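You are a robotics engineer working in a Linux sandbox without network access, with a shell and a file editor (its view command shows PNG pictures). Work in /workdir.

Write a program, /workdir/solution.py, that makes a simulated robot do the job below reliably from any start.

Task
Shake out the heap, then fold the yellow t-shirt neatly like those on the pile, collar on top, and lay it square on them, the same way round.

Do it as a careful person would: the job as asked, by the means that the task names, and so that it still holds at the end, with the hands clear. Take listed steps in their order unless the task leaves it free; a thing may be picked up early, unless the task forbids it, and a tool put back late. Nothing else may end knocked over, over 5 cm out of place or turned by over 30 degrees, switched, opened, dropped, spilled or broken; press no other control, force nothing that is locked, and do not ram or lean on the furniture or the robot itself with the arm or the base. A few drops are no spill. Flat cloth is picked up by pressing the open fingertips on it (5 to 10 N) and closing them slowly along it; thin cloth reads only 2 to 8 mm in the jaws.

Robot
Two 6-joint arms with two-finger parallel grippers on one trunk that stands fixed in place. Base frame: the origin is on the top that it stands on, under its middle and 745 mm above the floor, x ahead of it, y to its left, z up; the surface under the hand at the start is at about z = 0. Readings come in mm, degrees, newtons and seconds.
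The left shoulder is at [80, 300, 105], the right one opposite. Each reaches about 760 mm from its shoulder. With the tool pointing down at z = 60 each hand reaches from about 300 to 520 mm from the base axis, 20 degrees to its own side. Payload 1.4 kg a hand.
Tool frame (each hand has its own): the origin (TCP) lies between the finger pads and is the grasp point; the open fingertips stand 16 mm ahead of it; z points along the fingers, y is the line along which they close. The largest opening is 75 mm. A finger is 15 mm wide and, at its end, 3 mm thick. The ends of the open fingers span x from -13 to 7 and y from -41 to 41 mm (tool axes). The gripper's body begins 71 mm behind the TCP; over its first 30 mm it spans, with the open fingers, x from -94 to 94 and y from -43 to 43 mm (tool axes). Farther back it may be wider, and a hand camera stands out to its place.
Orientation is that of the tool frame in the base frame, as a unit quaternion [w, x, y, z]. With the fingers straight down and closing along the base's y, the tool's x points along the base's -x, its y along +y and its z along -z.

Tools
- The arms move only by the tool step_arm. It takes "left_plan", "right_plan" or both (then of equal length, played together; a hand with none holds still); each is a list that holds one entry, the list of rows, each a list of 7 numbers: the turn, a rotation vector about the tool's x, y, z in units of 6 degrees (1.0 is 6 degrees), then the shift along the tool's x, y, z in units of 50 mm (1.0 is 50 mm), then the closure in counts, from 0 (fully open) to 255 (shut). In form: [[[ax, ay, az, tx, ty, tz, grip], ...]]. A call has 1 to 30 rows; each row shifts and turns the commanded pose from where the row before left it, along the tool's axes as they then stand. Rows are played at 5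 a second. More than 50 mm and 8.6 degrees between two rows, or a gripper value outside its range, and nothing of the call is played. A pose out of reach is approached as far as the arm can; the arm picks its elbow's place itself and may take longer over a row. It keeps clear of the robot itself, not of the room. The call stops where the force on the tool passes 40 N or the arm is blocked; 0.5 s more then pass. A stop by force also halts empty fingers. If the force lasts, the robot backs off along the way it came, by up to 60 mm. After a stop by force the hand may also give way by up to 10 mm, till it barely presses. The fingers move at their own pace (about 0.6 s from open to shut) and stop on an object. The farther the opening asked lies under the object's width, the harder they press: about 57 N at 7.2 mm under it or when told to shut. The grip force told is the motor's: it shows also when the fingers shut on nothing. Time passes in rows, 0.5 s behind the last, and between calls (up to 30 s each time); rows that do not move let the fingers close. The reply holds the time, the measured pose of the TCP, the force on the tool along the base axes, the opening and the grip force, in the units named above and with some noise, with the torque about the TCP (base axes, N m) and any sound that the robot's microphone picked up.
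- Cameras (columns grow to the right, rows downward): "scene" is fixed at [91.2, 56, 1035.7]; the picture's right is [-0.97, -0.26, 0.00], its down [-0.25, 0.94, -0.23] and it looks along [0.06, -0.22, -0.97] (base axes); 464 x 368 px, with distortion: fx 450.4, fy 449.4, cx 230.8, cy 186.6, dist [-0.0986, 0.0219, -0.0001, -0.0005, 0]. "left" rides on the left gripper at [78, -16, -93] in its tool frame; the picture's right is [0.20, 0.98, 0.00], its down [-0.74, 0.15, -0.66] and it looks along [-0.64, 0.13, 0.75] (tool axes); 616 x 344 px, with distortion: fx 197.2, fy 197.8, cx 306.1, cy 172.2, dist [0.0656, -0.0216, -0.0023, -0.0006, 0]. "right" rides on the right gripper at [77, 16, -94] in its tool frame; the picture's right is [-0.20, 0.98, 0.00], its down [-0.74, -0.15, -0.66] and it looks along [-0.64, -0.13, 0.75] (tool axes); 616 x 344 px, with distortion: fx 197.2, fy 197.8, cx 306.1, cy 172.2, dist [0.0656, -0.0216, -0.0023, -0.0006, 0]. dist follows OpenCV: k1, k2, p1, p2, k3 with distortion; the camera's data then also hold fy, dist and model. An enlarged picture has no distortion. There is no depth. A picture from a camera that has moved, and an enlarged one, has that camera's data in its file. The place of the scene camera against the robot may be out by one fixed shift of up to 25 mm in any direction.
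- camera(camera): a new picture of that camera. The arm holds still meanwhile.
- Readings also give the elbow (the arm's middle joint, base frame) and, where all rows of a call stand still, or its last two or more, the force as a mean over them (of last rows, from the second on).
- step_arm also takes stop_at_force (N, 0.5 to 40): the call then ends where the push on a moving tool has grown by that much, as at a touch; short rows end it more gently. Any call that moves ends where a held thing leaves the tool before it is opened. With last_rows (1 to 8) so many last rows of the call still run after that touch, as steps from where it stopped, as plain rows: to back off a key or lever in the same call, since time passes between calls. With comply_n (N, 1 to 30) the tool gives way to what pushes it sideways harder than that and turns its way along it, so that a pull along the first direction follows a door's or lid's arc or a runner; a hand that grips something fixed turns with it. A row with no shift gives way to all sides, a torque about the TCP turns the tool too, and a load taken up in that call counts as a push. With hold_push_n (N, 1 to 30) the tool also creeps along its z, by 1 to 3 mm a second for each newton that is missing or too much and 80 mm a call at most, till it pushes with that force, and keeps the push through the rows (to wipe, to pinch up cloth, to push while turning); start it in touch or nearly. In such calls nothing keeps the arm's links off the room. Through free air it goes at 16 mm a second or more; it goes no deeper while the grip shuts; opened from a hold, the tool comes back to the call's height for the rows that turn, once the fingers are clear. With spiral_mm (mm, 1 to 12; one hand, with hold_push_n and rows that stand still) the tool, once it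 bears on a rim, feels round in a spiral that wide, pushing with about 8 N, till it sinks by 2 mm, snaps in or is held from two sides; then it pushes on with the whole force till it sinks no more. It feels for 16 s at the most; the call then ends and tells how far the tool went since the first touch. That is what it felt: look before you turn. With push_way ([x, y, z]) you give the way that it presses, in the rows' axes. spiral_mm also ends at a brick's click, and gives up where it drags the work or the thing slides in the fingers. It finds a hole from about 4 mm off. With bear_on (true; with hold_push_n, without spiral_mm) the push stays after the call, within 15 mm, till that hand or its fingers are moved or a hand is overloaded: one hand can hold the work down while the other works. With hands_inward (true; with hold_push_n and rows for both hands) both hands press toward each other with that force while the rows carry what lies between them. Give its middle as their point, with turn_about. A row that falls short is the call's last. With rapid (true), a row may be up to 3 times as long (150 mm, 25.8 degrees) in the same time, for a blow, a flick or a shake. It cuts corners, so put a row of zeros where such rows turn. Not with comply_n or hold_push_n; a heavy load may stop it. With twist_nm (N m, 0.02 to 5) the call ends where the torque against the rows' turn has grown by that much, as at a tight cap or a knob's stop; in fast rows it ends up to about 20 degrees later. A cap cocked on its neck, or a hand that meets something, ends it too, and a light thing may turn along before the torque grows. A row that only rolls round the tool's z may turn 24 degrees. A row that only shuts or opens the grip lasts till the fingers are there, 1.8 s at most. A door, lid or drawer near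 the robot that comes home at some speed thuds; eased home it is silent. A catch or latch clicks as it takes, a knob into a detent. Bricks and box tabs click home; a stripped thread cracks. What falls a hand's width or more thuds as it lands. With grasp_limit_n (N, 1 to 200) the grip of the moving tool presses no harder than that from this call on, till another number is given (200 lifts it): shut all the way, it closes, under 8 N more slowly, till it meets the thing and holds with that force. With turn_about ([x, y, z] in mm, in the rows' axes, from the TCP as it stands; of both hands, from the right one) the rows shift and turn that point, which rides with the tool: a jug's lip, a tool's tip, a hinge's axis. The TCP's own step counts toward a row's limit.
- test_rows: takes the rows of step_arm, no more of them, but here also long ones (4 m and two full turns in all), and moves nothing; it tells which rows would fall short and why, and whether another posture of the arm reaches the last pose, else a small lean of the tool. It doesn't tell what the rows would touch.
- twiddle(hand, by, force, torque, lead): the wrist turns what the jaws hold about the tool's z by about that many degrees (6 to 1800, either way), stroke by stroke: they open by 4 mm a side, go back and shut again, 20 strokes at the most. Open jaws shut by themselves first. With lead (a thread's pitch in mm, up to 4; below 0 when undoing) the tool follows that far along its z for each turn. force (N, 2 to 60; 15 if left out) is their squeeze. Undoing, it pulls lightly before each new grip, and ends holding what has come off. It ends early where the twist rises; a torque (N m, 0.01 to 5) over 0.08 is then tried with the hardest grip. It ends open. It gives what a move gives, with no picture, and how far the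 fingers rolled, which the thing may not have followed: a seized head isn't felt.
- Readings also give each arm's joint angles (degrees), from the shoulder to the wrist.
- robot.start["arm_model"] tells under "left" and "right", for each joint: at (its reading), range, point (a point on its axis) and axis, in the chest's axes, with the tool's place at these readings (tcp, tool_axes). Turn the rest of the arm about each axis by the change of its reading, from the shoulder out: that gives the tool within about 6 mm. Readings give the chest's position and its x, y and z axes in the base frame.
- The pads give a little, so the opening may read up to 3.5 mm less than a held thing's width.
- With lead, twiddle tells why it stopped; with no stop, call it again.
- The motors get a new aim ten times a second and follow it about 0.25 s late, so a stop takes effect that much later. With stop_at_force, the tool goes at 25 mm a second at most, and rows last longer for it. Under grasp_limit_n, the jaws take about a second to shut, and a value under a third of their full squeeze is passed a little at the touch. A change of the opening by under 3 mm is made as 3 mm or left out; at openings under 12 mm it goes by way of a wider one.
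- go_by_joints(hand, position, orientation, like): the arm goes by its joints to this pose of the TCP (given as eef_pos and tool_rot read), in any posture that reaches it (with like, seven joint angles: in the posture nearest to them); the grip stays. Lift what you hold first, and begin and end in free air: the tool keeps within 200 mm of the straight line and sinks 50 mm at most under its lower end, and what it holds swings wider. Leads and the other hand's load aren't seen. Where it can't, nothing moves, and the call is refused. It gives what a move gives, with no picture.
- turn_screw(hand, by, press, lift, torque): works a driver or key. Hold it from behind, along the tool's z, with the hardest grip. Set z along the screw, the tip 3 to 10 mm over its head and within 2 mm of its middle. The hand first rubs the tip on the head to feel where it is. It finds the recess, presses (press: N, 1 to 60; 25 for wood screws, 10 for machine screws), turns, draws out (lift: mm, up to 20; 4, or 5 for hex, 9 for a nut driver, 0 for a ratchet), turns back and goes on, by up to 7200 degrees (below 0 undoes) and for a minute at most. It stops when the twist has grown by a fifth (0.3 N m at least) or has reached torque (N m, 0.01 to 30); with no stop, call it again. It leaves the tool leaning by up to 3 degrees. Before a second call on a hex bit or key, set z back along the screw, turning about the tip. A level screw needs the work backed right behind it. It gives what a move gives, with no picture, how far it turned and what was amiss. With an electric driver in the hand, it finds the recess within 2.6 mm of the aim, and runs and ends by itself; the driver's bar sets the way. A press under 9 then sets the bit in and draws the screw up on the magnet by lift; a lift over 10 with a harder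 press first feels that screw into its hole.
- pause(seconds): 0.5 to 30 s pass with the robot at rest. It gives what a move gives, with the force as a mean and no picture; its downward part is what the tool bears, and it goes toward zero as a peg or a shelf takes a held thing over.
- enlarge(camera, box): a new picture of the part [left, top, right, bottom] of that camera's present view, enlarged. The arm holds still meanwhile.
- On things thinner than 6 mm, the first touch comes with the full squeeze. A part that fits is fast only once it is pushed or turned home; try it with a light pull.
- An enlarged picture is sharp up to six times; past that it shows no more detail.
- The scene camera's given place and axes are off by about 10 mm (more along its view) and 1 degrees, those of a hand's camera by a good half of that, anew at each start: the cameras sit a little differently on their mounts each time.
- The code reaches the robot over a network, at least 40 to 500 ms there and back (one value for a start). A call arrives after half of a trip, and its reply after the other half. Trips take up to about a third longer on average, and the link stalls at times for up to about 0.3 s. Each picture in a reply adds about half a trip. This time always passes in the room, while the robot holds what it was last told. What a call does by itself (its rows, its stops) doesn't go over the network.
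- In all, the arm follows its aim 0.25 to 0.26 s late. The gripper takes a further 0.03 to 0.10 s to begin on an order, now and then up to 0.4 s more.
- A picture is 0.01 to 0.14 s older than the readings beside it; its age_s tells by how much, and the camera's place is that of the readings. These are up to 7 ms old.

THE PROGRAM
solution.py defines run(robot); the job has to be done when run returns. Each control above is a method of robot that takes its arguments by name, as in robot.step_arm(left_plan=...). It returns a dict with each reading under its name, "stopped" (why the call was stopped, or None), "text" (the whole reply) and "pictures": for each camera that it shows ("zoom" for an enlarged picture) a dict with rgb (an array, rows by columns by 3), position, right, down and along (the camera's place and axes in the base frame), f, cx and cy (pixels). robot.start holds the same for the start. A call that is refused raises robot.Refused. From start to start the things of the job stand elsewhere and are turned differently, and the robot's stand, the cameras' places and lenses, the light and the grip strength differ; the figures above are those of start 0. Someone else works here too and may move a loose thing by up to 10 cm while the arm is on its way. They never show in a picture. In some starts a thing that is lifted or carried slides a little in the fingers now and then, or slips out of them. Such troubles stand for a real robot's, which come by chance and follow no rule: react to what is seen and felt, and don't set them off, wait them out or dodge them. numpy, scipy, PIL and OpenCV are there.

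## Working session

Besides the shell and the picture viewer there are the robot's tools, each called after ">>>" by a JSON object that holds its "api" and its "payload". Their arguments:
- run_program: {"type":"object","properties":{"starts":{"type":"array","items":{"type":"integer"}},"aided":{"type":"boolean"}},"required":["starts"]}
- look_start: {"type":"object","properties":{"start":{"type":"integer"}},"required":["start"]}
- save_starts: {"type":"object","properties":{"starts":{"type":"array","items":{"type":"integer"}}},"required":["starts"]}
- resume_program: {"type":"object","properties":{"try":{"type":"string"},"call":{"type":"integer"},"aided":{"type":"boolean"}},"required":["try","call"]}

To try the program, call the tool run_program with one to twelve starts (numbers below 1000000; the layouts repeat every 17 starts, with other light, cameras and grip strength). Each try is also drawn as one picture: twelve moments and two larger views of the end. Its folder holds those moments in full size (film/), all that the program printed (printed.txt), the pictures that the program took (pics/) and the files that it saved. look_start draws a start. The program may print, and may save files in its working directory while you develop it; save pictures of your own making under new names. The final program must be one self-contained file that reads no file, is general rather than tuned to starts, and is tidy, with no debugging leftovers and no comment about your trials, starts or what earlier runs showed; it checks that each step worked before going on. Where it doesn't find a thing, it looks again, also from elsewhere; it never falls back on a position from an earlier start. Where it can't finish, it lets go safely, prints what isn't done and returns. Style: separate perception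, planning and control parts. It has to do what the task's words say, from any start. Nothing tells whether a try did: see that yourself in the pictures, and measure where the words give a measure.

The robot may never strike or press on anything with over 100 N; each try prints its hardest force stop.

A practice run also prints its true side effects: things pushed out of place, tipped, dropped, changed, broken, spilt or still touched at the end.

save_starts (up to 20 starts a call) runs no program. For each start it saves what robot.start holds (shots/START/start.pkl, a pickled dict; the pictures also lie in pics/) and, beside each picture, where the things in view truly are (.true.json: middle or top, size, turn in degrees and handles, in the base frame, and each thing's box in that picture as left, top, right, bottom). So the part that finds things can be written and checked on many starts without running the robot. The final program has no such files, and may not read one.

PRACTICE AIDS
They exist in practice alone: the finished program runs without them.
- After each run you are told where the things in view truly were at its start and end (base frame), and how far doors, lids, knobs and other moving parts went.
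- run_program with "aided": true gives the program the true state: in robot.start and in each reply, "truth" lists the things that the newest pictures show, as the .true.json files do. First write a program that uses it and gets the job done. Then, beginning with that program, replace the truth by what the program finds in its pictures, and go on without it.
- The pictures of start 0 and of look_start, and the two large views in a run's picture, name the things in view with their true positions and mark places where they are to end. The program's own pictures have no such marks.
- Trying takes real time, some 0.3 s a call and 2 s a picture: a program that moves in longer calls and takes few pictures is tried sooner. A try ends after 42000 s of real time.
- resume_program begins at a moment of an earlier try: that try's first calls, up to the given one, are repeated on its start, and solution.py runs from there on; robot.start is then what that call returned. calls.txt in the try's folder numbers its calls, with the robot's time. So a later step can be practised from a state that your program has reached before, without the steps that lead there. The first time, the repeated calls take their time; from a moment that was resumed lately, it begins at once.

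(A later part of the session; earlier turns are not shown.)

View /workdir/tmp/a.png

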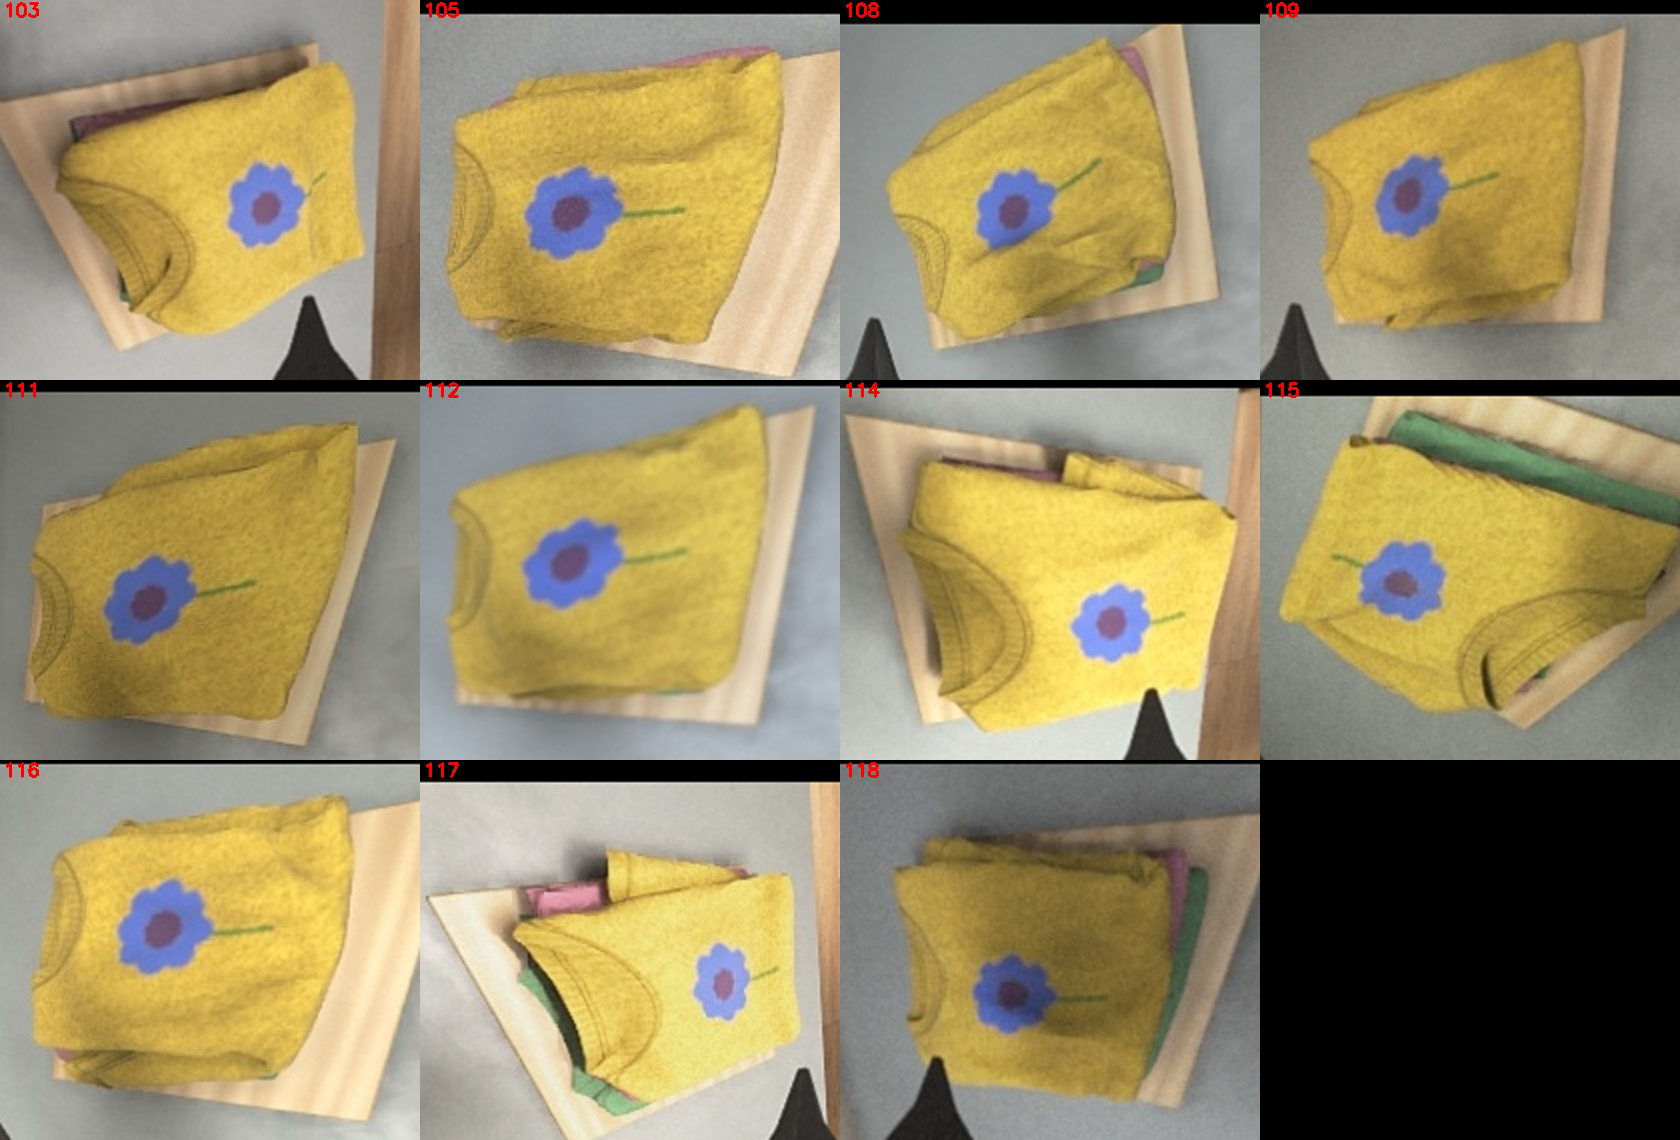

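```bash
cd /workdir; ls; wc -l src/*.py
```

```text
pics
runs
shots
solution.py
src
start0
tmp
    65 src/a_head.py
   173 src/b_sight.py
   340 src/c_reach.py
    41 src/ctl0.py
   157 src/d_calib.py
    88 src/dev.py
   118 src/e_arms.py
   191 src/f_station.py
   119 src/g_shirt.py
   205 src/h_moves.py
   485 src/i_plans.py
   250 src/j_job.py
    30 src/kin.py
    38 src/x_ops.py
  2300 total
```

```bash
cd /workdir; cat src/j_job.py
```

```text
from h_moves import *
# =============================================================================
# The job
# =============================================================================

PACKET_TOP, SLIDE_LOSS = PILE_TOP + 28.0, 10.0
FLAT_FIT, FOLDED_FIT, EDGE_TOLERANCE = 0.62, 0.45, 25.0


class Job:
    def __init__(self, robot):
        self.station = Station(robot)
        self.handler = Handler(self.station)
        self.arms, self.cell = self.station.arms, self.station.cell
        self.cloth = self.shape = self.frame = self.fit = None
        self.pile_hand = self.pile_place = self.home = self.pile = None
        self.top, self.surveys = (pink, PILE_TOP), [9, 7]

    def prepare(self):
        self.pile_hand, glimpsed = self.station.spot_pile()
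        self.cell.open_side = SIDE[self.pile_hand]
        area, centre = patch_in(self.station.view_from_above(self.pile_hand, glimpsed), *self.top)
        self.pile_place = centre if area else glimpsed
        self.station.robot.note('pile at', glimpsed, area, centre)  # DEV
        self.station.calibrate(self.pile_place)

    def locate(self, shape, guess, shift=80, turn=25):
        """Looks at the shirt, which should have this shape, and tells how well it has."""
        self.cloth, self.shape = self.station.look(15.0 if shape is FOLDED else 4.0), shape
        self.frame, self.fit = match(self.cloth, shape, guess, shift, turn)
        self.station.robot.show(None, self.cloth.rgb, [], [self.cloth.outline, self.frame.place(shape)])  # DEV
        self.station.robot.note('located', self.station.robot.name, self.frame.origin, round(self.frame.heading, 1), round(self.fit, 2), self.cloth.area)  # DEV
        return self.fit

    def stage(self, number, name):  # DEV
        self.station.robot.stage, self.station.robot.name, self.station.robot.probing = number, name, bool(number)  # DEV
# DEV
    @staticmethod
    def check(fine, trouble):
        if not fine:
            raise Untidy(trouble)

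    def insist(self, step, *arguments):
        """Takes a step; where the fingers miss the cloth, looks again and repeats it."""
        for _ in range(3):
            try:
                return step(*arguments)
            except Missed as trouble:
                self.station.robot.note('Missed', trouble)  # DEV
                if self.frame:
                    self.locate(self.shape, self.frame, 110, 15)
        return step(*arguments)

    def hang_by_tips(self, skirt, askew):
        self.cloth, self.frame = self.station.look(), None
        self.station.robot.show('heap', self.cloth.rgb, [grip.point for grip in tip_grips(self.cloth, skirt, askew)[0].values()])  # DEV
        self.handler.shake_out(tip_grips(self.cloth, skirt, askew), self.cloth, BY_CUFFS)
        return self.locate(pattern(end=295), Frame([480, 45 * self.cell.open_side], 180))

    def hang_by_hem(self):
        self.handler.shake_out([hem_grips(self.cloth, self.frame, slack) for slack in ((9, -27), (54, -63))], self.cloth, BY_HEM)
        return self.locate(pattern(), Frame([155, 0], BY_HEM.slant * self.cell.open_side))

    def survey(self):
        if self.surveys:
            self.station.survey(self.cloth, self.frame, self.surveys.pop(0))
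            self.locate(self.shape, self.frame, 30, 5)

    def spread_out(self):
        """Shakes the shirt out by its tips until its hem shows, and then by the hem until all of it lies flat."""
        askew = False
        for _ in range(9):
            if _ >= V.get('hangs', 9): break  # DEV
            skirt = self.frame and find_skirt(self.cloth, self.frame)
            try:
                if skirt:
                    self.shape, self.frame = SKIRT, skirt
                    self.survey()
                    self.stage('1', 'hem')  # DEV
                    with contextlib.suppress(NoWay, Missed):
                        if self.insist(self.hang_by_hem) > FLAT_FIT and abs(self.frame.heading) < 12:
                            return self.survey()
                        continue
                self.stage('', 'cuff')  # DEV
                self.insist(self.hang_by_tips, skirt, askew)
                askew = True
            except Slipped:
                self.station.robot.note('Slipped')  # DEV
                self.frame, askew = None, False
        raise Setback("the shirt does not come to lie flat")

    def hang_by_side(self, folded):
        """Lays the shirt out face down, hanging from the line of its first fold, or from that fold if it is there."""
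        side, hands = self.cell.open_side, (self.pile_hand, OTHER[self.pile_hand])
        if folded:
            self.handler.shake_out([fold_edge_grips(self.cloth, self.frame, -side, slack) for slack in (18, 36)], self.cloth, BY_FOLD._replace(slope=V['slope']))
        else:
            self.handler.shake_out([dict(zip(hands, fold_line_grips(self.cloth, self.frame, side, inset)))
                                    for inset in (15, 24, 35, 50)], self.cloth, BY_FOLD_LINE._replace(slope=V['slope']))
        return self.locate(without_corner(pattern([-side]), side), Frame([312, 212 * side], -90 * side))

    def turn_over(self):
        self.stage('2', 'sidehang')  # DEV
        for number in range(4):
            self.check(self.insist(self.hang_by_side, number > 0) > FOLDED_FIT, "the shirt did not land flat when it was turned over")
            self.stage(f'2{"abcd"[number]}', 'rehang')  # DEV
            if number < V.get('rehang', 0): continue  # DEV
            if has_corner(self.cloth, self.frame, self.cell.open_side) and 288 < self.frame.origin[0] < 332:
                return

    def fold_side(self, side, folded):
        """Folds in what sticks out on one side, with both hands at once if they can."""
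        moves = side_fold(self.cloth, self.frame, side)
        if not moves:
            return
        try:
            self.handler.carry([moves], self.cloth)
        except NoWay:
            self.station.robot.note('one by one')  # DEV
            for move in moves:
                self.handler.carry([[move]], self.cloth)
        self.locate(pattern(folded), self.frame, 20, 5)

    def fold_sides(self):
        """Folds both sides over the back; a shirt that lies face up is turned over with the first of them."""
        side = self.cell.open_side
        if self.cloth.flower is None:
            self.stage('2', 'side')  # DEV
            self.insist(self.fold_side, side, [side])
            side = -side
        else:
            self.turn_over()
        self.stage('3', 'side')  # DEV
        self.insist(self.fold_side, side, (1, -1))
        self.stage('', 'tuck')  # DEV
        for side in (-side, side):
            with contextlib.suppress(NoWay, Missed):
                self.insist(self.fold_side, side, (1, -1))
        self.check(self.fit > FOLDED_FIT, "the sides are not folded in straight")

    def fold_across(self):
        self.handler.carry(cross_folds(self.cloth, self.frame), self.cloth, 45.0)
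        self.check(self.locate(FOLDED, self.frame, 40, 10) > FOLDED_FIT, "the hem did not come to lie on the shoulders")

    def see_top(self, place):
        colour, z = self.top
        return self.station.look_at_pile(self.pile_hand, place, colour, z - 6)

    def find_pile(self, place):
        """The frame of the pile that stands near a place."""
        for _ in range(3):
            top = self.see_top(place)
            if np.linalg.norm(top.centre - place) < 30:
                break
            place = top.centre
        pile, fit = folded_frame(top, self.pile)
        self.station.robot.show('pile', top.rgb, [top.flower], [top.outline, pile.place(PILED)])  # DEV
        self.station.robot.note('pile', pile.place(FOLDED_MIDDLE), round(pile.heading, 1), round(fit, 2), top.area, pile.local(top.flower), self.station.robot.things())  # DEV
        return pile

    def way_onto(self, pile):
        """Moves by which the hands can lay the shirt on a pile that stands there, or None."""
        self.cell.pile = pile
        options = (stacking(self.cloth, self.frame, pile, span) for span in FOLD_SPANS)
        return next((moves for moves in options if any(carries(self.cell, self.arms.now, moves, 45.0))), None)

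    def slide_pile(self, goal):
        self.cell.pile = None
        self.handler.slide(self.pile_hand, sliding(self.cell, self.pile_hand, self.pile, goal, min(self.top[1], PILE_TOP + 12)))
        self.pile = goal

    def fetch_pile(self):
        """Slides the pile to where both hands reach it."""
        self.home = self.pile = self.find_pile(self.pile_place)
        for goal in itertools.islice(filter(self.way_onto, pile_places(self.cloth, self.pile)), 3):
            self.station.robot.note('goal', goal.place(FOLDED_MIDDLE), goal.heading)  # DEV
            self.slide_pile(goal)
            self.pile = self.find_pile(goal.place(FOLDED_MIDDLE))
            if self.way_onto(self.pile):
                return
        raise NoWay("there is no place where both hands reach the pile")

    def lay_on(self):
        self.check(self.fit > FOLDED_FIT, "the folded shirt has come apart")
        moves = self.way_onto(self.pile)
        if not moves:
            raise NoWay("the hands cannot take the shirt to the pile")
        self.handler.carry([moves], self.cloth, 45.0)
        self.top = (yellow, PACKET_TOP)

    def inspect(self):
        """Whether the shirt lies face up and square on the pile."""
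        top = self.see_top(self.pile.place(FOLDED_MIDDLE))
        self.station.robot.show('top', top.rgb, [], [top.outline, self.pile.place(PILED)])  # DEV
        self.station.robot.note('margins', margins(top, self.pile), top.flower is not None and self.pile.local(top.flower), self.station.robot.things())  # DEV
        self.station.robot.close_ups(self)  # DEV
        return top.flower is not None and abs(margins(top, self.pile)).max() < EDGE_TOLERANCE

    def return_pile(self):
        """Slides the pile back, aiming a little beyond its place, since it trails the hand."""
        middle, home = self.pile.local(self.see_top(self.pile.place(FOLDED_MIDDLE)).centre), self.home.place(FOLDED_MIDDLE)
        beyond = unit(home - slide_corner(self.home, self.pile) + [0, self.cell.open_side])
        for _ in range(3):
            self.slide_pile(Frame(self.home.origin + SLIDE_LOSS * beyond, self.home.heading))
            self.pile = Frame(self.see_top(home).centre, self.home.heading, middle)
            self.station.robot.note('back', self.pile.origin - self.home.origin, self.station.robot.things())  # DEV
            if np.linalg.norm(self.pile.origin - self.home.origin) < 35:
                self.station.robot.close_ups(self, 'home')  # DEV
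                return
        raise Setback("the pile is not quite back in its place")

    def shake_and_fold(self):
        self.spread_out()
        self.fold_sides()
        self.stage('4', 'half')  # DEV
        self.insist(self.fold_across)

    def do(self):
        self.prepare()
        try:
            self.shake_and_fold()
        except Setback as trouble:
            print(f"Starting over: {trouble}.")
            self.station.robot.note('Setback', trouble)  # DEV
            if V.get('once'): raise  # DEV
            self.handler.put_down()
            self.frame = None
            self.shake_and_fold()
        self.fetch_pile()
        self.stage('5', 'half')  # DEV
        self.insist(self.lay_on)
        self.check(self.inspect(), "the shirt does not lie square on the pile")

    def tidy_up(self):
        self.handler.put_down()
        if V.get('stay'): return  # DEV
        if self.pile is not self.home:
            self.return_pile()


def run(robot):
    job, troubles = Job(robot), []
    robot.job(job)  # DEV
    for part in (job.do, job.tidy_up, job.station.withdraw):
        try:
            part()
        except (Setback, robot.Refused) as trouble:
            robot.trace()  # DEV
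            troubles.append(str(trouble))
    print(f"Not done: {'; '.join(troubles)}." if troubles else "The shirt lies folded on the pile.")
```

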